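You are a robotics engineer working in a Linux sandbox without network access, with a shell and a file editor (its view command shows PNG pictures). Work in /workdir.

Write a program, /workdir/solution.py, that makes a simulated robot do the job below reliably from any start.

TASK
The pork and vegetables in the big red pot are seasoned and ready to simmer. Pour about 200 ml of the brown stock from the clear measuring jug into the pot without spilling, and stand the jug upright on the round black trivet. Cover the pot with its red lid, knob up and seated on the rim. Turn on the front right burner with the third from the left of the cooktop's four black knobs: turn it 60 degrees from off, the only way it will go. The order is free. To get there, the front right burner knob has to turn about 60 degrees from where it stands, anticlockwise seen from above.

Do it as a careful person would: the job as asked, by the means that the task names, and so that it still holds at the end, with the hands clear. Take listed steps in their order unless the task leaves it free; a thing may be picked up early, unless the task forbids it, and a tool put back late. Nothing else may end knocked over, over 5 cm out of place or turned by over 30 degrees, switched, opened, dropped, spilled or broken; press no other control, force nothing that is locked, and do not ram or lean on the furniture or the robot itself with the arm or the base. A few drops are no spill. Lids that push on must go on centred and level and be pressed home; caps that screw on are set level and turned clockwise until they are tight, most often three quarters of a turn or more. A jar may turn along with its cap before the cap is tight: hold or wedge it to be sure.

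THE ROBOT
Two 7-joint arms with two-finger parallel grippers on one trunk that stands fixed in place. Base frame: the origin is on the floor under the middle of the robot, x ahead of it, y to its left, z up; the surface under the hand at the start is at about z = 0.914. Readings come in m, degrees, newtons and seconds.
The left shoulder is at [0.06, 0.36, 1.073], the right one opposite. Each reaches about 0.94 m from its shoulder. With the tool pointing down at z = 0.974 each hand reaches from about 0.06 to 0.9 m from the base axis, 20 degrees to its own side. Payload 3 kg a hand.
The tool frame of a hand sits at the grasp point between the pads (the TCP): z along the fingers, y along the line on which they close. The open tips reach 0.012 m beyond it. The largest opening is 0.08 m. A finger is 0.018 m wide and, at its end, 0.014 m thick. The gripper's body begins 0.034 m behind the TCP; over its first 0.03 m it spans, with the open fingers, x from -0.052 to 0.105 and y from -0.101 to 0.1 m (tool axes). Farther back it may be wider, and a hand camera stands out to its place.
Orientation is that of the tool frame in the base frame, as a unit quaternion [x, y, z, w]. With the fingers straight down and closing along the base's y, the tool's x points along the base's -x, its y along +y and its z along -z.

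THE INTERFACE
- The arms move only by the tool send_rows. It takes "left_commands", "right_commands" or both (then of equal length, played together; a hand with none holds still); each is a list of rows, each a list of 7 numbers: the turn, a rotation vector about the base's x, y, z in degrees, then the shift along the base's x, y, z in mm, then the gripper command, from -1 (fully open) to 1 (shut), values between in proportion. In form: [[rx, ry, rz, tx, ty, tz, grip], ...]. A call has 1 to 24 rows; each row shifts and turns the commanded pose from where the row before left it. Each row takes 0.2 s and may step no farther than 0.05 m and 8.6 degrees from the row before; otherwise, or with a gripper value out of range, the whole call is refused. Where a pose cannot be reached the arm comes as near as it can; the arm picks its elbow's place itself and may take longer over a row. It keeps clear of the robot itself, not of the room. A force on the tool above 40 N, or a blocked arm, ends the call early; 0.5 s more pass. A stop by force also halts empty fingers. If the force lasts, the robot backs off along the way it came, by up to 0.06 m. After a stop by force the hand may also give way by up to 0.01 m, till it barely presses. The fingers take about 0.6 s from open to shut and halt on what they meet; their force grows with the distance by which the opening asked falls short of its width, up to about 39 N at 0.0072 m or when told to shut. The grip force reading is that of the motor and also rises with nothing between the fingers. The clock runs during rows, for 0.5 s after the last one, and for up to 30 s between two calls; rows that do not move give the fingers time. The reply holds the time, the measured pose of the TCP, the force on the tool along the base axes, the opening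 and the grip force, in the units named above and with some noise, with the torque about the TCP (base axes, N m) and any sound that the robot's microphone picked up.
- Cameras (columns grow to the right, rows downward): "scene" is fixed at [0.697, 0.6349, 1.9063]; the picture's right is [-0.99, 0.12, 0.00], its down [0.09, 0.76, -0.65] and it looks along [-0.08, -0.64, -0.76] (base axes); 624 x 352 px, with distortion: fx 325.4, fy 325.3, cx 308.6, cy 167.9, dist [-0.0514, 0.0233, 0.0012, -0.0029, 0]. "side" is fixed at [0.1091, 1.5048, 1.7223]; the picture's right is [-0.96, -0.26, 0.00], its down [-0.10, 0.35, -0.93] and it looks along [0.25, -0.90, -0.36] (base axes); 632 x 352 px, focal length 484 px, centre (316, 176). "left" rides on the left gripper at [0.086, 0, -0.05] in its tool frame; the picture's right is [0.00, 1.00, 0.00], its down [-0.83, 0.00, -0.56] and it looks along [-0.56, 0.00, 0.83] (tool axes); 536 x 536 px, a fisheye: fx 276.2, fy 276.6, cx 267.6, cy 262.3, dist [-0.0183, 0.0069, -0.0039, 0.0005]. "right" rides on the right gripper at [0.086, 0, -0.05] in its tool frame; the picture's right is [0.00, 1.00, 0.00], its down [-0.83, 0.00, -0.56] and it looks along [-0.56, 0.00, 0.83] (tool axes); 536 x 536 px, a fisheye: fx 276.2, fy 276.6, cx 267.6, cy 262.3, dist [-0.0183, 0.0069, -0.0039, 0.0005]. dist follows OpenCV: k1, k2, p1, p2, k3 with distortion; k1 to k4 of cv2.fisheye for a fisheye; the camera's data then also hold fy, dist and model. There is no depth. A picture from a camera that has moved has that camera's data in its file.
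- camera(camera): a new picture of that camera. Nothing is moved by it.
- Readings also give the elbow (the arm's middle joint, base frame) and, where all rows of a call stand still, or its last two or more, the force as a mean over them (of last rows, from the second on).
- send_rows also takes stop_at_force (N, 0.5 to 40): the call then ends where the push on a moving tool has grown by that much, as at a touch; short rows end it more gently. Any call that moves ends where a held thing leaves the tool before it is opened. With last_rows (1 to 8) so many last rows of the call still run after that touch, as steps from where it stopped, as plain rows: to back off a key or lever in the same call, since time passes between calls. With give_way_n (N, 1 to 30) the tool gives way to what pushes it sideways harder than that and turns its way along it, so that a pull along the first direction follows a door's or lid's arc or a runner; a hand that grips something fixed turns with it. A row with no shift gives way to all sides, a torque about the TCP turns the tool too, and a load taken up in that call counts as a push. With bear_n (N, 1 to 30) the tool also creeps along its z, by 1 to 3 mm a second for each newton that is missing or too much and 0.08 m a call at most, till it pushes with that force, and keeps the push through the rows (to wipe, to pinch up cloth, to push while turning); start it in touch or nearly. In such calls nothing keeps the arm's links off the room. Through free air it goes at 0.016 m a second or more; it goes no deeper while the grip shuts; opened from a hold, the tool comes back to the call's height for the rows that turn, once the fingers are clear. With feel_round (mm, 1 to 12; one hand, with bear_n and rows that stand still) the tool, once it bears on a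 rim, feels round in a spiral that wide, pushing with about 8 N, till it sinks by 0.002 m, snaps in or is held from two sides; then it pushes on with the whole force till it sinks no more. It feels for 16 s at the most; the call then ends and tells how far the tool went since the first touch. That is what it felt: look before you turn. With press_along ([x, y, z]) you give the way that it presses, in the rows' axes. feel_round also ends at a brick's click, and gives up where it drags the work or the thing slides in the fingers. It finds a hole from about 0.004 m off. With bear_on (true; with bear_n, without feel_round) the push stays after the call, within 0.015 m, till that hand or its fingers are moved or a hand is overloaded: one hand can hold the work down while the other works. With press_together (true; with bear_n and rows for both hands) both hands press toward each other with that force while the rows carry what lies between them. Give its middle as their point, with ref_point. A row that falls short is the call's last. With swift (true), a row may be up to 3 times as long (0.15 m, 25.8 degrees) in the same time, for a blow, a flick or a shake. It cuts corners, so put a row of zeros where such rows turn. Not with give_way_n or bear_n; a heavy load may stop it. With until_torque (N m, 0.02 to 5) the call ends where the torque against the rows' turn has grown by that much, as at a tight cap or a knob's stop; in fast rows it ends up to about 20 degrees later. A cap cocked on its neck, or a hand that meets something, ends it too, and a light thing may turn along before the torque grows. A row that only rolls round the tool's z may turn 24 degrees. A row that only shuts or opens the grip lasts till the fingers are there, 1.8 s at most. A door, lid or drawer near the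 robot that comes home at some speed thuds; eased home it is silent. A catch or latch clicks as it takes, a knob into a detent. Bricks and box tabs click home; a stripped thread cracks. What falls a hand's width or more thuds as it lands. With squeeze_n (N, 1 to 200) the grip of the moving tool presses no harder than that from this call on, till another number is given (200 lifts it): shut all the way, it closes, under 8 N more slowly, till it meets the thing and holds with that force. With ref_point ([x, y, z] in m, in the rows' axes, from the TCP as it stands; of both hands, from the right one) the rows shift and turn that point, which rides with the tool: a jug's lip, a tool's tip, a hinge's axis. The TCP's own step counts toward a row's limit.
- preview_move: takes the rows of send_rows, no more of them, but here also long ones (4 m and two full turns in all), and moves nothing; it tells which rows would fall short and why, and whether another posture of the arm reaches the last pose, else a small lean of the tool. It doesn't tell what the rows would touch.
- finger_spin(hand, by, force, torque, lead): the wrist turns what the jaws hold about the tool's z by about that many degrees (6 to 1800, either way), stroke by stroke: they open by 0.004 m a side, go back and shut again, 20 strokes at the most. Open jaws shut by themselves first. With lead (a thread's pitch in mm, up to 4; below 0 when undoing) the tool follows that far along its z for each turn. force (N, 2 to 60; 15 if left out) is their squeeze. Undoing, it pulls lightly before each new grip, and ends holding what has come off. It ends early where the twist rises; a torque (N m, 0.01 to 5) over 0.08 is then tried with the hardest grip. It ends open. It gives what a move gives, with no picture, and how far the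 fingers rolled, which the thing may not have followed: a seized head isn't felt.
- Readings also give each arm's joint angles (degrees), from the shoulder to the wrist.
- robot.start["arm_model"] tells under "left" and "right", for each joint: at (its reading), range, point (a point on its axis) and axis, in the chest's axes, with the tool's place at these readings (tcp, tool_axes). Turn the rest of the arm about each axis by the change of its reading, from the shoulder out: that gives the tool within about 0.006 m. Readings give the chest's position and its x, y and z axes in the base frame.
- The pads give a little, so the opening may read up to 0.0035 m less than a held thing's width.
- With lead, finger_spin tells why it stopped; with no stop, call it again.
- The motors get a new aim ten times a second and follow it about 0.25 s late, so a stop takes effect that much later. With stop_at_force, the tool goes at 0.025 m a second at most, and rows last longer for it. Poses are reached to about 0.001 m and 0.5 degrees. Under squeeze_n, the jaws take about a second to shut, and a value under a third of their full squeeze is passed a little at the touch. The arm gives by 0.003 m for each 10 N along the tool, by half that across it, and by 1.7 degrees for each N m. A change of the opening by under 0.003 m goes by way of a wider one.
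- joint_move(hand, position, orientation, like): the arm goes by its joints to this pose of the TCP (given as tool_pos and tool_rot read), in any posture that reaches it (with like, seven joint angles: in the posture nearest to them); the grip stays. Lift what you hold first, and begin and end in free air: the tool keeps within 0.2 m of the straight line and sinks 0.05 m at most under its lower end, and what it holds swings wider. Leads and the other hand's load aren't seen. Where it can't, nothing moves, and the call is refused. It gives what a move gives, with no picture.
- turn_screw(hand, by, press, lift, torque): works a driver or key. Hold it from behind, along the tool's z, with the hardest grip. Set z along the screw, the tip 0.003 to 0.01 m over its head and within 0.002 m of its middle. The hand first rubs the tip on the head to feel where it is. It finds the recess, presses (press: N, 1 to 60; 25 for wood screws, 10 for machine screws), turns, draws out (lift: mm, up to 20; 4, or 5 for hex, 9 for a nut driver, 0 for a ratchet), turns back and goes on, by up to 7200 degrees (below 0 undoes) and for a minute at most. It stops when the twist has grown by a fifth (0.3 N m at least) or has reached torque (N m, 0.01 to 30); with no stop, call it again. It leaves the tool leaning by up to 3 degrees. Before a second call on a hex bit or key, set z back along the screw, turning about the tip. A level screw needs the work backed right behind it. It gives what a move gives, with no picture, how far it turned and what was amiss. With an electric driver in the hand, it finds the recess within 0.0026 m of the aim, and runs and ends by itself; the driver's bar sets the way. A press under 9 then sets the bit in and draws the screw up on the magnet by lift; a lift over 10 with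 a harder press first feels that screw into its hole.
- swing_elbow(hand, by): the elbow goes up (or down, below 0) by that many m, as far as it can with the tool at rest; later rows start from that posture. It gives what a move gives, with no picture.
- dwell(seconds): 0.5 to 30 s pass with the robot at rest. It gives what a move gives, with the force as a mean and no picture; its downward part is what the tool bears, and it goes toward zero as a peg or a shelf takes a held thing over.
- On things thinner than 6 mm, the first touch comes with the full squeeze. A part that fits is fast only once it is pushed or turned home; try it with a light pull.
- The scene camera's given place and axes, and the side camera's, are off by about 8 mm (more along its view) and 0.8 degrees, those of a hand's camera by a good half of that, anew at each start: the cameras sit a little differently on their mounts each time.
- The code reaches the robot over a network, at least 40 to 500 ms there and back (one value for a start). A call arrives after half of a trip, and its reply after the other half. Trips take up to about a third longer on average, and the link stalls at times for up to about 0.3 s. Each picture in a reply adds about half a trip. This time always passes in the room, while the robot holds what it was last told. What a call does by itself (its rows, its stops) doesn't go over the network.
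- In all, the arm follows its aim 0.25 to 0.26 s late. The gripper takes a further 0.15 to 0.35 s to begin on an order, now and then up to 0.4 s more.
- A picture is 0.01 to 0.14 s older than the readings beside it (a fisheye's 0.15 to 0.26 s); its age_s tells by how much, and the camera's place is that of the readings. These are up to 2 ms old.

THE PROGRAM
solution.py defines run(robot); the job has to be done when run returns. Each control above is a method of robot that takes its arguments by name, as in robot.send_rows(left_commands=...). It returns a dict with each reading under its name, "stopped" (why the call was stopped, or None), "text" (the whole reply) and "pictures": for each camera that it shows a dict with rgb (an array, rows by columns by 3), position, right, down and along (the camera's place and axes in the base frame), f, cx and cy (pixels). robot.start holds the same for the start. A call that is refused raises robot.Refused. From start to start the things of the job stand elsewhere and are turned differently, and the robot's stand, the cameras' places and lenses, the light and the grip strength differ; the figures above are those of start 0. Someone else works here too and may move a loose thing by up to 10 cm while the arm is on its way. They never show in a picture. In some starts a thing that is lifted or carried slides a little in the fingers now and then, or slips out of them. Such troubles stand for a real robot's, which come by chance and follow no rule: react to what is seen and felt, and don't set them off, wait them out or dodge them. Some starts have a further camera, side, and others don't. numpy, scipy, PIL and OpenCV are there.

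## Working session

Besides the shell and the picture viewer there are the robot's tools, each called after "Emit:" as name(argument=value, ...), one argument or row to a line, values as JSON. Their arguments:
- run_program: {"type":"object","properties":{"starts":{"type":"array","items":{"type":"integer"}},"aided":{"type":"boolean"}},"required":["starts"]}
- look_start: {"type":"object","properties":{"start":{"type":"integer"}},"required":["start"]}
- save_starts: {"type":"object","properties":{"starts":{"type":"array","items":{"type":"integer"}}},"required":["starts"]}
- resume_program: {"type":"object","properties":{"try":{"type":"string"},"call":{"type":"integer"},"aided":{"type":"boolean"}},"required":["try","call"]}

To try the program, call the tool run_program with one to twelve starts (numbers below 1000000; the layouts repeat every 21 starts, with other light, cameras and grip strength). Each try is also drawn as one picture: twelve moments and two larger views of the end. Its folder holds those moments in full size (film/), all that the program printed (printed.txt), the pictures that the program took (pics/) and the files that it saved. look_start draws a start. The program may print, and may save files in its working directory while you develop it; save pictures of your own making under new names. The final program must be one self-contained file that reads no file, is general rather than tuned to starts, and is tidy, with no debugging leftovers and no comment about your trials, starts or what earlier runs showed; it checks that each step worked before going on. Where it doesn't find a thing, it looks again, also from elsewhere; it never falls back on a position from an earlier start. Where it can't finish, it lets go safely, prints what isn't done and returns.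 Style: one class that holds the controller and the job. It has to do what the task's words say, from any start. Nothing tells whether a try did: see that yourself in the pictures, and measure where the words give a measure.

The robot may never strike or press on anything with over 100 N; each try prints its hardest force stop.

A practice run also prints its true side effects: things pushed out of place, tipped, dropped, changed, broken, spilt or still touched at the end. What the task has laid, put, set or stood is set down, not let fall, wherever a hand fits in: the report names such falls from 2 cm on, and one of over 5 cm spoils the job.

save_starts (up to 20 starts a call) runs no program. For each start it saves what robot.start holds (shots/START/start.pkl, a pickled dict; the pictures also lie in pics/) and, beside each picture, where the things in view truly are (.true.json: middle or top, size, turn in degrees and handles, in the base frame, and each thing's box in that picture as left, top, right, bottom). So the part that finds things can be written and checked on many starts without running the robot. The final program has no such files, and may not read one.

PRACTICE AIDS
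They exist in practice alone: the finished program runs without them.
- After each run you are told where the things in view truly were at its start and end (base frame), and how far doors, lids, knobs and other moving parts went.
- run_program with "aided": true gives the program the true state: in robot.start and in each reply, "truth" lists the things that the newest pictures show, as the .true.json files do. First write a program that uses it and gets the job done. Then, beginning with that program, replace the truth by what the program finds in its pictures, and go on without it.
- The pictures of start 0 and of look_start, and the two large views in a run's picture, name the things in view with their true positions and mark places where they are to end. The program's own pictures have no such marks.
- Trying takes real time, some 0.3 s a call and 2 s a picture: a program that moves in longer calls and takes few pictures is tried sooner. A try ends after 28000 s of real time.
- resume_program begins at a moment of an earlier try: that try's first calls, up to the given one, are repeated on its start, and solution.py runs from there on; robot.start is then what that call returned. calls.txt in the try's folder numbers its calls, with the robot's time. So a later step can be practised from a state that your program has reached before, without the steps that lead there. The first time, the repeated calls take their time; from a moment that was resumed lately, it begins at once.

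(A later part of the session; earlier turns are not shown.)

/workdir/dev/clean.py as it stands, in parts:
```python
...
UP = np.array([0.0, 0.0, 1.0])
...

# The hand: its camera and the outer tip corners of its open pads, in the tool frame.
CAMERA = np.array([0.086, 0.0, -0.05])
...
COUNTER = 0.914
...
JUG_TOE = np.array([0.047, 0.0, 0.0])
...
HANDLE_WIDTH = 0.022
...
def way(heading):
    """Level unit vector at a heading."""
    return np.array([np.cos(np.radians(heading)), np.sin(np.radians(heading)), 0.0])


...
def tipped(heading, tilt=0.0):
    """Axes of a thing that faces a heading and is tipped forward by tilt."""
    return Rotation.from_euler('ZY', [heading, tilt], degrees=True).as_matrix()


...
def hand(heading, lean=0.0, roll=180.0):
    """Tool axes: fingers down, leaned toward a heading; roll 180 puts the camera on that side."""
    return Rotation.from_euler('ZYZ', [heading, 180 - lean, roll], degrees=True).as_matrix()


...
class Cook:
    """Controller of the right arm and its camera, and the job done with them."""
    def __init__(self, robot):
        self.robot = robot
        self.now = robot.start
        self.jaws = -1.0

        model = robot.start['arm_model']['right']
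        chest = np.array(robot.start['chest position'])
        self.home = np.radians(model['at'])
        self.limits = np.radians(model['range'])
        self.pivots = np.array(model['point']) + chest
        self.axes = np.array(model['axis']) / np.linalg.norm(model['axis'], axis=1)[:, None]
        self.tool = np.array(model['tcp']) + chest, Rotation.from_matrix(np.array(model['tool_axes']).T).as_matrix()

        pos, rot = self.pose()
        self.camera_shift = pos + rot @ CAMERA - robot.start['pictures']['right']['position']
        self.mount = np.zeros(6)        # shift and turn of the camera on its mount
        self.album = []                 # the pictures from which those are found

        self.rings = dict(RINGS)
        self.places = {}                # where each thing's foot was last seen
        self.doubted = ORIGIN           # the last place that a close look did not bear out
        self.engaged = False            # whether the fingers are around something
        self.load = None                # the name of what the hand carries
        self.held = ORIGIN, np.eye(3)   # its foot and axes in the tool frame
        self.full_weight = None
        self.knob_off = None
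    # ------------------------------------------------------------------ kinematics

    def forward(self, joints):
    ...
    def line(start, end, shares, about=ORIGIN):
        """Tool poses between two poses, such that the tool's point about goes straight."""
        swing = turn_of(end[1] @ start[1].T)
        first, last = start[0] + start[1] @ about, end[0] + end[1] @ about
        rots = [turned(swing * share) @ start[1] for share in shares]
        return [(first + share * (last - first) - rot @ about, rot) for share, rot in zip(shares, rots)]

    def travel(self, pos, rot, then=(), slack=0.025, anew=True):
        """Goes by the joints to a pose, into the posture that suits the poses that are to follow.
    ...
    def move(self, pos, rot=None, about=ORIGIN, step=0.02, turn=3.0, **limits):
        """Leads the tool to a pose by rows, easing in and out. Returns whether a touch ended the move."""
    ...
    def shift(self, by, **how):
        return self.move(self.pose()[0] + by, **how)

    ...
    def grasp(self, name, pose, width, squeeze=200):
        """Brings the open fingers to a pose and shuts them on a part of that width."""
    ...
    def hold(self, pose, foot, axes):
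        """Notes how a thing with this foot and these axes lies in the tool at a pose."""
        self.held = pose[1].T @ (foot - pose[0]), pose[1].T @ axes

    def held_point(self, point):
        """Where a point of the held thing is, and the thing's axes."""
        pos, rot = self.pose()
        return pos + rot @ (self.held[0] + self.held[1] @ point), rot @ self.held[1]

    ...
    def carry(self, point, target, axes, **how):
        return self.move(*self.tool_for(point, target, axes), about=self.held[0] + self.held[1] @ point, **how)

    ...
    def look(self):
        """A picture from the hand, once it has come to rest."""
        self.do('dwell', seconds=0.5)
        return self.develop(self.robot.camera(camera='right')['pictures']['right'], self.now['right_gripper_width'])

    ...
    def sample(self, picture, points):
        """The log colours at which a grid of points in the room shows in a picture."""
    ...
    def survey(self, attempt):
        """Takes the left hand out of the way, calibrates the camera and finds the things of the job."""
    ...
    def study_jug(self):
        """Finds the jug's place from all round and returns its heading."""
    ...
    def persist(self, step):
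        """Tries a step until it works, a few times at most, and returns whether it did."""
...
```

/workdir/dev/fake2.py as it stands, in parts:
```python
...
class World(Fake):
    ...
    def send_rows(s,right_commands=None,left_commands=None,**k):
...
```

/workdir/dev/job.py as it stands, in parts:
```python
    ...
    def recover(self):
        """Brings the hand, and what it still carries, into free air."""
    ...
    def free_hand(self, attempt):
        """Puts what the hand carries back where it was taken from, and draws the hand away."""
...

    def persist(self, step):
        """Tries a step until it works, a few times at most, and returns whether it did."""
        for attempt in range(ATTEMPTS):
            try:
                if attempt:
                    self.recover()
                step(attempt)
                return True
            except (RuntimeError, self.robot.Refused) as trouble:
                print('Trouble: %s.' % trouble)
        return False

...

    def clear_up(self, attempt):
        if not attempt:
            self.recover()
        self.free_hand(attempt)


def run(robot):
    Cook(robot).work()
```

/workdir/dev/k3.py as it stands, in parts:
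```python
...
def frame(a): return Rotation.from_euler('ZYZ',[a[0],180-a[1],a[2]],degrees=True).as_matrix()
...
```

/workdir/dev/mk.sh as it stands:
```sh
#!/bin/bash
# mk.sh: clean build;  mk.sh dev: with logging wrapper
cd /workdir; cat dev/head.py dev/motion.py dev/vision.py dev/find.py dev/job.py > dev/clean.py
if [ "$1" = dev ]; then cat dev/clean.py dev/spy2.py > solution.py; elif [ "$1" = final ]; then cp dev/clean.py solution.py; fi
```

View /tmp/m.png

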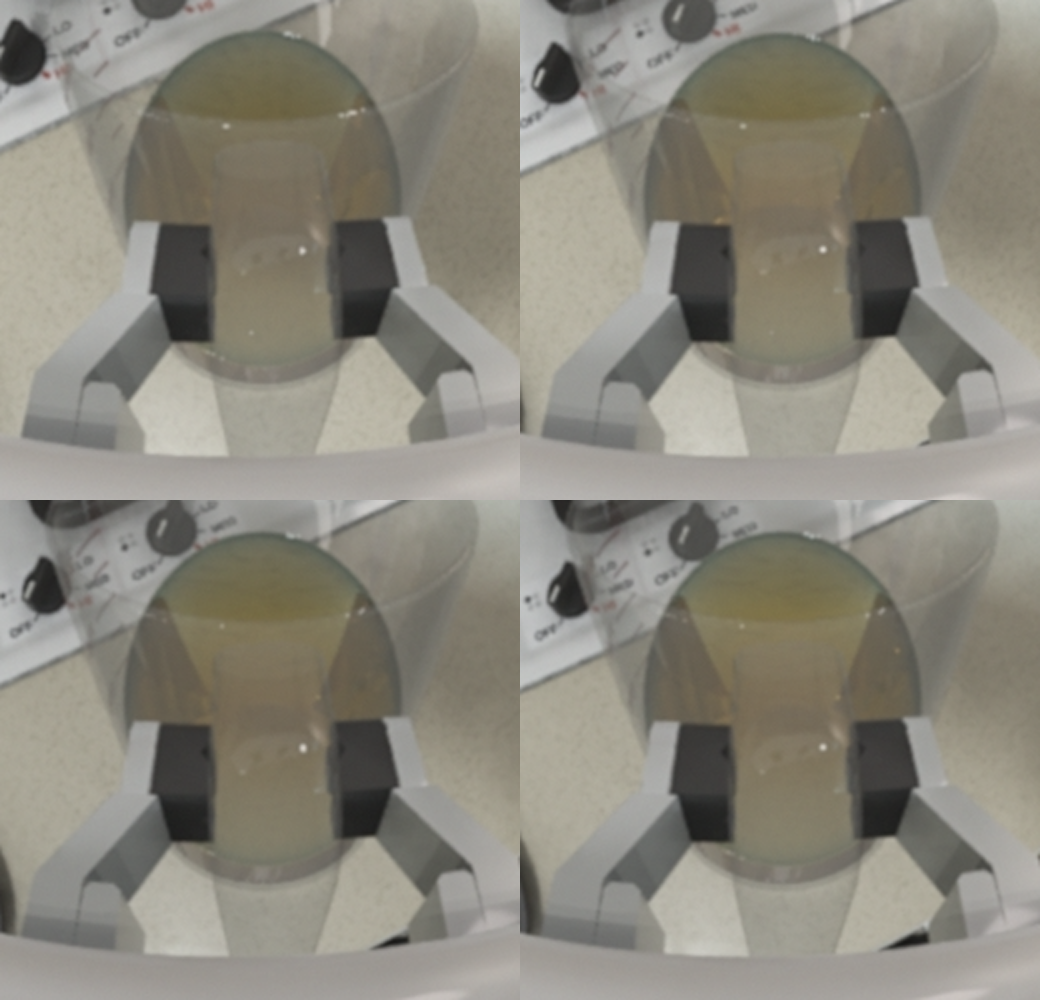

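```bash
cd /workdir; cat > dev/x3.py <<'E'


def run(robot):
    c = Cook(robot)
    c.survey(0)
    heading = c.study_jug()
    foot = c.places['jug']
    print(foot, heading)
    for n, (side, lean) in enumerate(((-90, 95), (-70, 95))):
        rot = hand(heading + side, lean)
        camera = foot - 0.07 * way(heading) - 0.19 * way(heading + side) + 0.19 * UP
        c.travel(camera - rot @ CAMERA + 0.12 * UP, rot)
        c.move(camera - rot @ CAMERA, rot)
        p = c.look()
        for k, y in enumerate((0.011, -0.011)):
            x, z = np.meshgrid(np.arange(-0.12, -0.03, 0.0002), np.arange(0.16, 0.0, -0.0002))
            img = np.exp(c.sample(p, foot + x[..., None] * way(heading) + y * way(heading + 90) + z[..., None] * UP)) - 10
            cv2.imwrite('side_%d%d.png' % (n, k), np.nan_to_num(img)[..., ::-1].clip(0, 255).astype(np.uint8))
        cv2.imwrite('raw_%d.png' % n, p['rgb'][..., ::-1])
        c.shift(0.12 * UP)
E
cat dev/clean.py dev/x3.py > solution.py
```

```text
(no output)
```

Emit:
run_program(
  starts=[430],
  aided=true,
)

```text
start 430: the program ran to its end; ended at 59 s after 38 calls; force stops 0; side effects: none; picture: runs/019_start430/film.png
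truly, at the start (base frame, m): stock jug middle [0.516, 0.017, 0.986], turned -142.0 degrees; cast iron pot middle [0.9, -0.4, 0.999], turned -98.0 degrees; trivet middle [0.552, 0.308, 0.923], turned -75.0 degrees; pot lid middle [0.51, -0.44, 0.948], turned 7.0 degrees; red pot rim top [0.9, -0.4, 1.054], turned -90.0 degrees; front right burner knob middle [0.719, -0.278, 0.925], turned to 0.0 degrees (shut 0.0, open 150.0); coarse salt cap middle [0.735, 0.24, 0.989], turned -78.0 degrees
truly, at the end (base frame, m): stock jug middle [0.516, 0.017, 0.986], turned -142.0 degrees; cast iron pot middle [0.9, -0.4, 0.999], turned -98.0 degrees; trivet middle [0.552, 0.308, 0.923], turned -75.0 degrees; pot lid middle [0.51, -0.44, 0.948], turned 7.0 degrees; red pot rim top [0.9, -0.4, 1.054], turned -90.0 degrees; front right burner knob middle [0.719, -0.278, 0.925], turned to 0.0 degrees (shut 0.0, open 150.0); oven mode dial middle [0.367, -0.03, 0.812], turned to 0.0 degrees (shut 0.0, open 270.0); front left burner knob middle [0.719, 0.007, 0.925], turned to 0.0 degrees (shut 0.0, open 150.0); rear left burner knob middle [0.719, 0.107, 0.925], turned to 0.0 degrees (shut 0.0, open 150.0); coarse salt cap middle [0.735, 0.24, 0.989], turned -78.0 degrees
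truly, parts that move: front right burner knob turns from 0 (shut) to 150 (open) degrees: 0 at the start, 0 to 0 on the way, 0 at the end; rear right burner knob turns from 0 (shut) to 150 (open) degrees: 0 at the start, 0 to 0 on the way, 0 at the end; front left burner knob turns from 0 (shut) to 150 (open) degrees: 0 at the start, 0 to 0 on the way, 0 at the end; rear left burner knob turns from 0 (shut) to 150 (open) degrees: 0 at the start, 0 to 0 on the way, 0 at the end; oven mode dial turns from 0 (shut) to 270 (open) degrees: 0 at the start, 0 to 0 on the way, 0 at the end; pepper mill crank turns from 0 (shut) to 360 (open) degrees: 0 at the start, 0 to 0 on the way, 0 at the end; top drawer slides from 0 (shut) to 475 (open) mm: 0 at the start, 0 to 0 on the way, 0 at the end
[0.52787388 0.0262528  0.91400001] 38.0
```

```bash
cd /workdir/runs/019_start430; python - <<'E'
import cv2,numpy as np
ims=[]
for n in ('00','01'):
    i=cv2.imread('side_%s.png'%n); l=cv2.cvtColor(i,cv2.COLOR_BGR2LAB); l[...,0]=cv2.createCLAHE(4,(2,3)).apply(l[...,0]); i=cv2.cvtColor(l,cv2.COLOR_LAB2BGR)
    for x in range(-120,-30,10):
        cv2.line(i,((x+120)*5,0),((x+120)*5,10),(0,0,255),1); cv2.putText(i,str(x),((x+120)*5,22),0,0.4,(0,0,255))
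    for z in range(0,160,10):
        cv2.line(i,(0,(160-z)*5),(10,(160-z)*5),(0,0,255),1); cv2.putText(i,str(z),(12,(160-z)*5+4),0,0.4,(0,0,255))
    ims.append(i)
r=cv2.imread('raw_0.png'); r=cv2.resize(r[100:500,120:420],(600,800),interpolation=cv2.INTER_CUBIC)
cv2.imwrite('/tmp/m.png',np.hstack([i[:800] for i in ims]+[r]))
E
```

```text
(no output)
```

View /tmp/m.png

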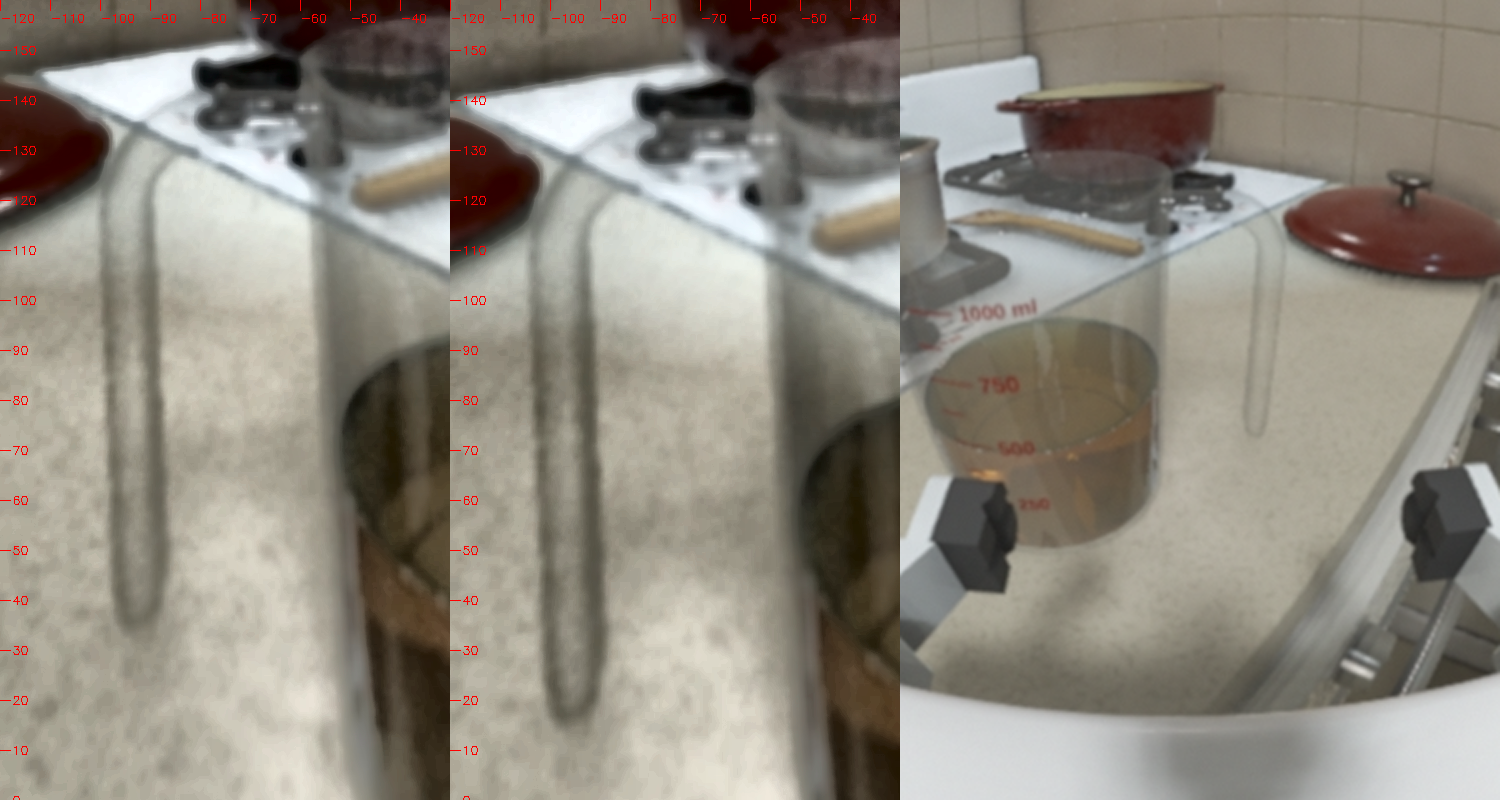

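```bash
cd /workdir; cat > dev/x4.py <<'E'


def run(robot):
    c = Cook.__new__(Cook)
    c.robot, c.now, c.jaws, c.load = robot, robot.start, -1.0, None
    heading, foot = -25.0, np.array([0.5260, 0.0309, COUNTER])
    heading = np.degrees(np.arctan2(c.pose()[1][1, 2], c.pose()[1][0, 2]))
    pose = foot + tipped(heading) @ np.array(GRASP), hand(heading, 90)
    c.hold(pose, foot, tipped(heading))
    c.grasp('jug', pose, HANDLE_WIDTH)
    toe = c.held_point(JUG_TOE)[0]
    c.carry(JUG_TOE, toe, tipped(heading, TILT), step=0.008, turn=2.5)
    for i in range(11):
        r = robot.send_rows(right_commands=[[0, 0, 0, 0.4, -0.1, 5, 1]] * 4 + [[0, 0, 0, 0, 0, 0, 1]] * 2)
        print(i, r['clock'], r['right_tool_pos'], r['right_wrist_force'], r['right_moment'], r['right_gripper_width'], r['right_grasp_force'], r['stopped'], r.get('sound'))
        if r['stopped'] or r['right_gripper_width'] < 0.01:
            break
        p = robot.camera(camera='right')['pictures']['right']
        cv2.imwrite('lift_%02d.png' % i, p['rgb'][..., ::-1])
E
(cat dev/clean.py dev/x4.py; echo "GRASP=[-0.082,0,0.1225]; TILT=37") > solution.py; python - <<'E'
import cv2
r=cv2.imread('/workdir/runs/019_start430/raw_0.png')
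cv2.imwrite('/tmp/m.png',cv2.resize(r[310:420,110:200],None,fx=7,fy=7,interpolation=cv2.INTER_CUBIC))
E
```

```text
(no output)
```

Emit:
resume_program(
  try="017_start430",
  call=56,
  aided=true,
)

```text
start 430: the program ran to its end; ended at 105 s after 12 calls; force stops 0; side effects: stock jug tipped; spilled 428 ml or g; stock jug was dropped, not set down; something was spilt; picture: runs/020_start430/film.png
truly, at the start (base frame, m): stock jug middle [0.516, 0.017, 0.986], turned -142.0 degrees; cast iron pot middle [0.9, -0.4, 0.999], turned -98.0 degrees; trivet middle [0.552, 0.308, 0.923], turned -75.0 degrees; pot lid middle [0.51, -0.44, 0.948], turned 7.0 degrees; red pot rim top [0.9, -0.4, 1.054], turned -90.0 degrees; front right burner knob middle [0.719, -0.278, 0.925], turned to 0.0 degrees (shut 0.0, open 150.0); coarse salt cap middle [0.735, 0.24, 0.989], turned -78.0 degrees
truly, at the end (base frame, m): stock jug middle [0.621, 0.066, 0.976], turned 78.0 degrees; cast iron pot middle [0.9, -0.4, 0.999], turned -98.0 degrees; trivet middle [0.552, 0.308, 0.923], turned -75.0 degrees; pot lid middle [0.51, -0.44, 0.948], turned 7.0 degrees; red pot rim top [0.9, -0.4, 1.054], turned -90.0 degrees; front right burner knob middle [0.719, -0.278, 0.925], turned to 0.0 degrees (shut 0.0, open 150.0); front left burner knob middle [0.719, 0.007, 0.925], turned to -0.0 degrees (shut 0.0, open 150.0); rear left burner knob middle [0.719, 0.107, 0.925], turned to 0.0 degrees (shut 0.0, open 150.0); coarse salt cap middle [0.735, 0.24, 0.989], turned -78.0 degrees; saucepan lid middle [0.865, -0.014, 1.059], turned 45.0 degrees; coarse salt jar middle [0.735, 0.24, 0.954], turned -78.0 degrees; saucepan middle [0.924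, 0.045, 0.993], turned 45.0 degrees; black pepper cap middle [0.725, 0.335, 0.995], turned -70.0 degrees; burner grate middle [0.865, -0.014, 0.929], turned -90.0 degrees; pepper mill crank middle [0.865, 0.256, 1.047], turned to 0.0 degrees (shut 0.0, open 360.0); burner head middle [0.865, -0.014, 0.916], turned -90.0 degrees
truly, parts that move: front right burner knob turns from 0 (shut) to 150 (open) degrees: 0 at the start, 0 to 0 on the way, 0 at the end; rear right burner knob turns from 0 (shut) to 150 (open) degrees: 0 at the start, 0 to 0 on the way, 0 at the end; front left burner knob turns from 0 (shut) to 150 (open) degrees: 0 at the start, 0 to 0 on the way, -0 at the end; rear left burner knob turns from 0 (shut) to 150 (open) degrees: 0 at the start, 0 to 0 on the way, 0 at the end; oven mode dial turns from 0 (shut) to 270 (open) degrees: 0 at the start, 0 to 0 on the way, 0 at the end; pepper mill crank turns from 0 (shut) to 360 (open) degrees: 0 at the start, 0 to 0 on the way, 0 at the end; oven temperature dial turns from 0 (shut) to 260 (open) degrees: 0 at the start, 0 to 0 on the way, 0 at the end; top drawer slides from 0 (shut) to 475 (open) mm: 0 at the start, 0 to 0 on the way, 0 at the end
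0 97.6 [0.5464, 0.0216, 1.1103] [0.6, -0.6, -5.6] [0.07, 0.11, 0.02] 0.0213 31.8 None None
1 99.6 [0.5477, 0.0214, 1.1306] [0.3, -0.5, -5.5] [0.06, 0.12, -0.03] 0.0213 31.7 None None
2 101.5 [0.5496, 0.0209, 1.1493] [-1.2, -0.8, -5.4] [0.02, 0.12, -0.03] 0.0213 31.8 None None
3 103.5 [0.5507, 0.0218, 1.1711] [-0.2, -0.2, -6.3] [0.05, 0.15, 0.01] 0.0213 32.2 None None
4 105.5 [0.5529, 0.0211, 1.1903] [0.5, -0.1, 1.1] [0.0, 0.07, -0.05] 0.0004 24.4 None None
```

View /tmp/m.png

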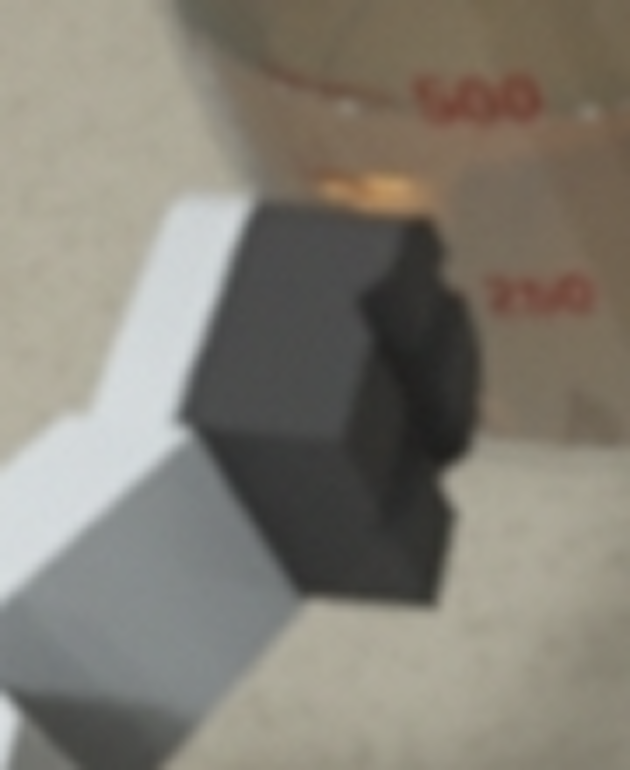

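```bash
cd /workdir; cat > dev/x5.py <<'E'


def _work(self):
    for step in self.survey, self.cover_pot:
        print(step.__name__, 'done' if self.persist(step) else 'not done')
Cook.work = _work
E
cat dev/clean.py dev/spy2.py dev/x5.py > solution.py
```

```text
(no output)
```

Emit:
run_program(
  starts=[430],
  aided=true,
)

```text
start 430: the program ran to its end; ended at 64 s after 42 calls; force stops 0; side effects: none; picture: runs/021_start430/film.png
truly, at the start (base frame, m): stock jug middle [0.516, 0.017, 0.986], turned -142.0 degrees; cast iron pot middle [0.9, -0.4, 0.999], turned -98.0 degrees; trivet middle [0.552, 0.308, 0.923], turned -75.0 degrees; pot lid middle [0.51, -0.44, 0.948], turned 7.0 degrees; red pot rim top [0.9, -0.4, 1.054], turned -90.0 degrees; front right burner knob middle [0.719, -0.278, 0.925], turned to 0.0 degrees (shut 0.0, open 150.0); coarse salt cap middle [0.735, 0.24, 0.989], turned -78.0 degrees
truly, at the end (base frame, m): stock jug middle [0.516, 0.017, 0.986], turned -142.0 degrees; cast iron pot middle [0.9, -0.4, 0.999], turned -98.0 degrees; trivet middle [0.552, 0.308, 0.923], turned -75.0 degrees; pot lid middle [0.902, -0.401, 1.084], turned 58.0 degrees; red pot rim top [0.9, -0.4, 1.054], turned -90.0 degrees; front right burner knob middle [0.719, -0.278, 0.925], turned to 0.0 degrees (shut 0.0, open 150.0); onion sliver middle [0.9, -0.461, 0.97], turned -103.0 degrees; smoked pork chunk middle [0.915, -0.482, 0.971], turned -88.0 degrees; smoked pork chunk middle [0.913, -0.501, 0.975], turned -86.0 degrees; smoked pork chunk middle [0.936, -0.474, 0.97], turned -99.0 degrees; smoked pork chunk middle [0.968, -0.387, 0.968], turned -81.0 degrees; burner cap middle [0.865,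 -0.38, 0.925], turned -90.0 degrees; burner grate middle [0.865, -0.38, 0.929], turned -90.0 degrees; smoked pork chunk middle [0.97, -0.411, 0.961], turned -84.0 degrees; onion piece middle [0.982, -0.421, 0.972], turned -99.0 degrees; smoked pork chunk middle [0.958, -0.457, 0.965], turned -45.0 degrees
truly, parts that move: front right burner knob turns from 0 (shut) to 150 (open) degrees: 0 at the start, 0 to 0 on the way, 0 at the end; rear right burner knob turns from 0 (shut) to 150 (open) degrees: 0 at the start, 0 to 0 on the way, 0 at the end; front left burner knob turns from 0 (shut) to 150 (open) degrees: 0 at the start, 0 to 0 on the way, 0 at the end; rear left burner knob turns from 0 (shut) to 150 (open) degrees: 0 at the start, 0 to 0 on the way, 0 at the end; oven mode dial turns from 0 (shut) to 270 (open) degrees: 0 at the start, 0 to 0 on the way, 0 at the end; oven temperature dial turns from 0 (shut) to 260 (open) degrees: 0 at the start, 0 to 0 on the way, 0 at the end
g done
g done
```

```bash
cd /workdir; awk '/>> take_lid/{p=1} p' runs/021_start430/log.txt | sed 's/ q \[.*elb/ elb/' | cut -c1-200; for s in 421 429 432 433 435; do echo "== $s"; f=runs/017_start$s/log.txt; grep -E "fit study_jug|fit confirm|fit cover|jug_heading" $f | sed 's/   == //; s/tilt \[[^]]*\]//; s/fit //; s/, 0.914//' | tr '\n' ';'; echo;  grep weigh $f | sed 's/   == weigh \[\]//' | tr '\n' ' '; echo; awk '/>> set_down_jug/{p=1} />> seek/{p=0} p' $f | grep send | awk '{printf "%s ",$7}'; grep -c BAD $f; grep -E "SOUND|TEXT|REFUSED" $f | cut -c1-100; done
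```

```text
>> take_lid []
>> seek ['lid']
#15  21.9   49+6 send 0.5243 -0.1476 1.2239 F [-0.8, 0.5, -0.4] M [0.0, 0.01, -0.01] mF [0.1, -0.01, -0.1] g 0.1 w 0.0798 elb -0.350   
#16  23.5   55+3 join 0.4786 -0.3859 1.1659 F [-0.4, 0.5, -0.2] M [0.01, 0.01, -0.03] mF  g 0.1 w 0.0798 elb -0.345   
#17  24.6   59+3 dwel 0.4787 -0.3856 1.1657 F [0.3, 0.3, 0.7] M [0.01, 0.01, 0.0] mF [-0.01, 0.1, 0.16] g 0.0 w 0.0798 elb -0.345   
    snap_05_view
   == candidates [] [[0.892, [0.5097, -0.4397, 0.914]], [0.017, [0.5312, -0.4206, 0.914]], [0.009, [0.4226, -0.4332, 0.914]]] 
#19  26.3   64+3 join 0.4859 -0.3943 1.0938 F [-0.5, -0.1, 0.2] M [-0.02, 0.03, 0.02] mF  g 0.3 w 0.0798 elb -0.351   
#20  27.9   67+2 join 0.4923 -0.4025 1.0233 F [1.1, -0.5, 0.6] M [0.03, -0.04, 0.01] mF  g 0.0 w 0.0798 elb -0.348   
>> confirm ['lid']
#21  28.9   70+2 dwel 0.4928 -0.4024 1.0228 F [-0.2, -0.3, 0.0] M [0.01, -0.02, -0.04] mF [0.14, -0.11, 0.06] g 0.0 w 0.0798 elb -0.348   
    snap_06_confirm
   == fit confirm [0.5094, -0.4397, 0.914] tilt [0. 0.] agree 0.99
#23  32.5   75+6 send 0.5100 -0.4391 0.9741 F [-0.2, -1.0, 0.2] M [-0.04, 0.02, 0.0] mF  g 0.0 w 0.0798 elb -0.356   
#24  34.3   81+5 send 0.5097 -0.4391 0.9737 F [-0.1, 1.7, 1.5] M [-0.15, 0.36, -0.32] mF [-0.26, -0.22, 0.1] g 32.3 w 0.0538 elb -0.356   
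#25  35.6   86+5 send 0.5087 -0.4346 0.9941 F [-1.0, -0.6, -16.5] M [0.0, 0.0, 0.0] mF  g 31.7 w 0.0538 elb -0.352   
#26  37.0   91+4 dwel 0.5088 -0.4345 0.9944 F [-0.5, 1.5, -16.2] M [0.0, 0.01, -0.01] mF [-0.03, -0.03, -16.72] g 32.1 w 0.0538 elb -0.352   
   == weigh [] [16.72, -0.0042] 
#27  39.5   95+8 send 0.5097 -0.4094 1.1697 F [0.0, 0.5, -16.1] M [0.01, 0.01, -0.02] mF  g 31.5 w 0.0538 elb -0.351   
#28  41.0  103+6 join 0.5103 -0.4096 1.1691 F [-0.7, 1.2, -15.8] M [-0.01, -0.01, -0.01] mF  g 32.3 w 0.0538 elb -0.296   
#29  43.5  109+8 send 0.5994 -0.3754 1.1684 F [0.3, -0.1, -17.4] M [0.03, 0.02, -0.01] mF  g 32.3 w 0.0538 elb -0.324   
#30  46.1  117+7 send 0.6845 -0.3436 1.1717 F [0.4, 0.3, -16.6] M [0.01, 0.0, -0.05] mF  g 31.5 w 0.0538 elb -0.355   
#31  47.1  124+4 dwel 0.6843 -0.3436 1.1718 F [-0.5, 0.1, -16.6] M [-0.02, 0.01, -0.04] mF [-0.02, -0.14, -16.96] g 31.3 w 0.0538 elb -0.356   
    snap_07_cover_pot
   == candidates [] [[0.304, [0.899, -0.4001, 0.914]], [0.018, [0.9453, -0.3377, 0.914]], [0.011, [0.8376, -0.3339, 0.914]]] 
   == fit cover_pot [0.6856, -0.3439, 1.1117] tilt [-0.4 -1. ] agree 0.90
#33  50.0  131+8 join 0.6848 -0.3438 1.1714 F [-0.2, -0.2, -17.7] M [0.01, 0.03, -0.01] mF  g 32.0 w 0.0538 elb -0.369   
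#34  52.2  138+6 send 0.8120 -0.3772 1.1384 F [0.4, 0.0, -16.7] M [0.05, 0.01, -0.01] mF  g 31.7 w 0.0538 elb -0.358   
>> confirm ['pot']
#35  53.3  144+4 dwel 0.8117 -0.3773 1.1387 F [0.1, 0.3, -17.1] M [-0.01, -0.02, -0.03] mF [-0.39, 0.04, -16.38] g 32.0 w 0.0538 elb -0.360   
    snap_08_confirm
   == fit confirm [0.8997, -0.4, 0.914] tilt [ 0. -0.] agree 0.66
>> set_down_lid []
#37  55.6  150+5 send 0.8966 -0.4000 1.1270 F [0.2, 0.2, -16.2] M [-0.02, 0.01, 0.01] mF  g 32.1 w 0.0538 elb -0.376   
#38  58.3  156+89 send 0.9008 -0.4003 1.1098 F [-0.6, 0.0, -9.9] M [0.02, 0.05, 0.25] mF  g 32.0 w 0.0538 elb -0.374  stopped in row 9 (right hand): the force on the tool changed by as much as was ask
#39  60.9  245+92 send 0.9013 -0.4004 1.1087 F [0.2, 0.3, -0.3] M [0.02, -0.04, 0.01] mF [-0.21, 0.01, -2.1] g 0.2 w 0.0796 elb -0.374   
#40  62.9  336+4 send 0.8379 -0.3839 1.1544 F [0.2, 0.3, 0.8] M [0.05, 0.01, -0.01] mF  g 0.0 w 0.0796 elb -0.365   
#41  64.0  341+2 dwel 0.8380 -0.3841 1.1541 F [0.2, 0.6, -0.3] M [0.01, -0.02, -0.01] mF [0.26, -0.11, -0.15] g 0.0 w 0.0796 elb -0.365   
    snap_09_cover_pot
   == fit cover_pot [0.9021, -0.4006, 1.0492] tilt [0.1 0.2] agree 0.94
g done
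== 421
study_jug [0.4544, -0.05]  agree 0.89;jug_heading [] [118.0, 8.338] ;confirm [0.455, -0.0527]  agree 0.57;study_jug [0.4532, -0.0459]  agree 0.89;jug_heading [] [-40.0, 5.369] ;confirm [0.4535, -0.0458]  agree 0.79;confirm [0.4505, -0.0441]  agree 0.49;confirm [0.8504, -0.3496]  agree 0.89;confirm [0.4682, 0.3657]  agree 0.68;confirm [0.4499, -0.3406]  agree 1.00;cover_pot [0.6344, -0.306, 1.1087]  agree 0.88;confirm [0.8503, -0.3499]  agree 0.66;cover_pot [0.851, -0.349, 1.0499]  agree 0.94;
 [6.0462, -0.1122]   [5.9725, -0.008]   [5.115, 0.073]   [4.7375, 0.0178]   [4.525, 0.1045]   [4.2525, 0.0134]   [4.06, 0.0707]   [4.0025, 0.0237]   [4.0375, -0.1179]   [4.0138, -0.1104]   [16.63, 0.0331]  
1.1436 1.1102 1.0933 1.0931 1.0730 1.0728 1.0629 1.0627 1.0628 1.0571 1.1345 0
== 429
study_jug [0.4796, -0.1229]  agree 0.86;jug_heading [] [-9.0, 7.615] ;confirm [0.4794, -0.1231]  agree 0.68;study_jug [0.4807, -0.1234]  agree 0.85;jug_heading [] [-50.0, 8.515] ;confirm [0.4811, -0.1233]  agree 0.78;confirm [0.4799, -0.1225]  agree 0.51;confirm [0.8491, -0.4004]  agree 0.86;confirm [0.5124, 0.1319]  agree 0.69;confirm [0.4702, -0.408]  agree 0.96;cover_pot [0.635, -0.3435, 1.1103]  agree 0.91;confirm [0.849, -0.4004]  agree 0.67;cover_pot [0.8485, -0.3998, 1.0495]  agree 0.93;
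 [6.0275, -0.1287]   [6.0, -0.0266]   [5.385, 0.063]   [4.8762, 0.0076]   [4.565, 0.0725]   [4.2538, 0.0013]   [4.26, 0.0685]   [4.065, 0.0043]   [4.1188, -0.1445]   [4.0662, -0.1114]   [16.66, 0.0177]  
1.1438 1.1107 1.0919 1.0917 1.0643 1.0631 1.0600 1.0596 1.0597 1.0608 1.1347 0
== 432
study_jug [0.4712, -0.0842]  agree 0.90;jug_heading [] [-100.0, 9.281] ;confirm [0.4711, -0.0842]  agree 1.00;study_jug [0.4699, -0.0831]  agree 0.89;jug_heading [] [-45.0, 7.437] ;confirm [0.4703, -0.0829]  agree 0.80;confirm [0.4682, -0.0805]  agree 0.50;confirm [0.8501, -0.3499]  agree 0.86;confirm [0.437, 0.2392]  agree 0.68;confirm [0.4897, -0.3212]  agree 0.91;cover_pot [0.6349, -0.3079, 1.1082]  agree 0.91;confirm [0.8502, -0.3503]  agree 0.70;cover_pot [0.8508, -0.3507, 1.0496]  agree 0.92;
 [5.9862, -0.1227]   [6.0863, -0.0323]   [5.39, 0.0396]   [5.0738, 0.0016]   [4.77, 0.0767]   [4.395, 0.0045]   [4.325, 0.0551]   [4.1462, 0.0041]   [4.1238, -0.1396]   [4.085, -0.1422]   [16.58, -0.0076]  
1.1445 1.1098 1.0920 1.0912 1.0669 1.0674 1.0611 1.0596 1.0588 1.0583 1.1327 0
== 433
study_jug [0.5012, 0.0189]  agree 0.88;jug_heading [] [177.0, 11.979] ;confirm [0.5014, 0.0191]  agree 1.00;study_jug [0.503, 0.018]  agree 0.86;jug_heading [] [-24.0, 12.277] ;confirm [0.503, 0.0181]  agree 0.86;confirm [0.5027, 0.0177]  agree 0.64;confirm [0.8501, -0.4501]  agree 0.83;confirm [0.4902, 0.2207]  agree 0.70;confirm [0.4718, -0.4517]  agree 0.95;cover_pot [0.6421, -0.3806, 1.1118]  agree 0.94;confirm [0.85, -0.4502]  agree 0.67;cover_pot [0.8505, -0.4526, 1.0496]  agree 0.91;
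 [5.9775, -0.0983]   [6.07, -0.0398]   [5.495, 0.0934]   [5.2213, 0.0122]   [4.65, 0.0644]   [4.5175, -0.0042]   [4.055, 0.0796]   [4.1238, 0.0021]   [4.0775, -0.131]   [4.0812, -0.118]   [17.04, -0.0446]  
1.1439 1.1097 1.0907 1.0902 1.0640 1.0634 1.0596 1.0596 1.0588 1.0534 1.1347 0
== 435
study_jug [0.6139, -0.0549]  agree 0.93;jug_heading [] [-29.0, 11.32] ;confirm [0.6136, -0.0548]  agree 0.92;confirm [0.6133, -0.0547]  agree 0.74;confirm [0.95, -0.3502]  agree 0.88;confirm [0.6061, 0.3532]  agree 0.68;confirm [0.5495, -0.3338]  agree 1.00;cover_pot [0.7337, -0.3079, 1.1096]  agree 0.95;confirm [0.9501, -0.35]  agree 0.71;cover_pot [0.9504, -0.3503, 1.0501]  agree 0.89;
 [5.9425, -0.1256]   [6.0488, -0.0335]   [5.2, 0.0426]   [4.925, -0.0006]   [4.54, 0.0781]   [4.2775, 0.0012]   [4.115, 0.0822]   [4.0138, -0.0109]   [4.0238, -0.1342]   [4.055, -0.1128]   [16.78, -0.0422]  
1.1442 1.1090 1.0900 1.0897 1.0631 1.0627 1.0596 1.0591 1.0582 1.0565 1.1349 0
   TEXT ['heard: thud']
```

```bash
cd /workdir; grep -B1 TEXT runs/017_start435/log.txt | cut -c1-150; python - <<'E'
p='dev/job.py'; s=open(p).read()
def rep(a,b):
    global s
    assert s.count(a)==1,a
    s=s.replace(a,b)
old='''
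    def clear_up(self, attempt):
        if not attempt:
            self.recover()
        self.free_hand(attempt)
'''
rep(old,'')
rep('''    def persist(self, step):''','''    def clear_up(self, attempt):
        """Frees the hand after a step that has failed for good."""
        if not attempt:
            self.recover()
        self.free_hand(attempt)

    def persist(self, step):''')
open(p,'w').write(s)
p='dev/head.py'; s=open(p).read()
rep("        self.knob_off = None\n","        self.knob_off = None\n\n")
rep("# The hand: its camera and the outer tip corners of its open pads, in the tool frame.","# The hand: its camera and the outer tip corners of its open pads in the tool frame, its opening and its length.")
open(p,'w').write(s)
E
dev/mk.sh; cat > dev/x6.py <<'E'


POUR_ML = 0
E
cat dev/clean.py dev/spy2.py dev/x6.py > solution.py; tail -30 dev/clean.py
```

```text
#64  96.5  359+128 send 0.7919 -0.3240 1.2370 F [-0.3, 0.6, -5.3] M [-0.02, -0.06, 0.01] mF  g 29.3 w 0.0219 q [  -1   15    6   85  -10   51 -162] el
   TEXT ['heard: thud']
            try:
                if attempt:
                    self.recover()
                step(attempt)
                return True
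            except (RuntimeError, self.robot.Refused) as trouble:
                print('Trouble: %s.' % trouble)
        return False

    def work(self):
        """Does the steps in turn. Without the stock in it, the pot is neither covered nor heated."""
        steps = {'finding the things': self.survey,
                 'pouring the stock': self.pour_stock,
                 'standing the jug on the trivet': self.stand_jug,
                 'covering the pot': self.cover_pot,
                 'turning on the burner': self.turn_on_burner}
        undone, go_on = [], True
        for name, step in steps.items():
            if not go_on:
                undone.append(name)
            elif not self.persist(step):
                undone.append(name)
                go_on = self.persist(self.clear_up) and step not in (self.survey, self.pour_stock)
        if go_on:
            self.persist(self.free_hand)
        print('Not done: %s.' % ', '.join(undone) if undone else 'The job is done.')


def run(robot):
    Cook(robot).work()
```

```bash
cd /workdir; ls; ls dev; cat dev/mk.sh; cat dev/x6.py; wc -l dev/*.py solution.py
```

```text
dev
pics
runs
shots
solution.py
start0
summ.py
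v
aided.py
build.sh
c2.py
calib.py
calib2.py
clean.py
collect.py
digest.py
e1.py
e2.py
e3.py
e4.py
e5.py
e6.py
e7.py
fake.py
fake2.py
find.py
ft.sh
g1.py
g2.py
g3.py
head.py
head_old.py
job.py
k1.py
k2.py
k3.py
k4.py
kin.py
lab.py
lib.py
mk.sh
mont.py
motion.py
motion_old.py
show.py
spy.py
spy2.py
t1.py
t10.py
t11.py
t12.py
t13.py
t14.py
t15.py
t2.py
t3.py
t4.py
t5.py
t6.py
t7.py
t8.py
t9.py
vis.py
vision.py
vision_old.py
w1.py
x1.py
x2.py
x3.py
x4.py
x5.py
x6.py
#!/bin/bash
# mk.sh: clean build;  mk.sh dev: with logging wrapper
cd /workdir; cat dev/head.py dev/motion.py dev/vision.py dev/find.py dev/job.py > dev/clean.py
if [ "$1" = dev ]; then cat dev/clean.py dev/spy2.py > solution.py; elif [ "$1" = final ]; then cp dev/clean.py solution.py; fi


POUR_ML = 0
   153 dev/aided.py
    13 dev/c2.py
    54 dev/calib.py
    54 dev/calib2.py
  1048 dev/clean.py
   129 dev/collect.py
    11 dev/digest.py
    18 dev/e1.py
    21 dev/e2.py
    21 dev/e3.py
    26 dev/e4.py
    45 dev/e5.py
    40 dev/e6.py
    33 dev/e7.py
    59 dev/fake.py
    62 dev/fake2.py
   112 dev/find.py
    25 dev/g1.py
    13 dev/g2.py
    18 dev/g3.py
   142 dev/head.py
    90 dev/head_old.py
   425 dev/job.py
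    20 dev/k1.py
    10 dev/k2.py
    33 dev/k3.py
    30 dev/k4.py
    35 dev/kin.py
    29 dev/lab.py
    78 dev/lib.py
    13 dev/mont.py
   262 dev/motion.py
   171 dev/motion_old.py
     9 dev/show.py
    22 dev/spy.py
    55 dev/spy2.py
    10 dev/t1.py
    13 dev/t10.py
    25 dev/t11.py
    11 dev/t12.py
    19 dev/t13.py
     9 dev/t14.py
    24 dev/t15.py
    15 dev/t2.py
    27 dev/t3.py
    10 dev/t4.py
    11 dev/t5.py
    22 dev/t6.py
    14 dev/t7.py
    18 dev/t8.py
    24 dev/t9.py
    31 dev/vis.py
   107 dev/vision.py
   105 dev/vision_old.py
    15 dev/w1.py
    29 dev/x1.py
    12 dev/x2.py
    20 dev/x3.py
    19 dev/x4.py
     6 dev/x5.py
     3 dev/x6.py
  1106 solution.py
  5084 total
```

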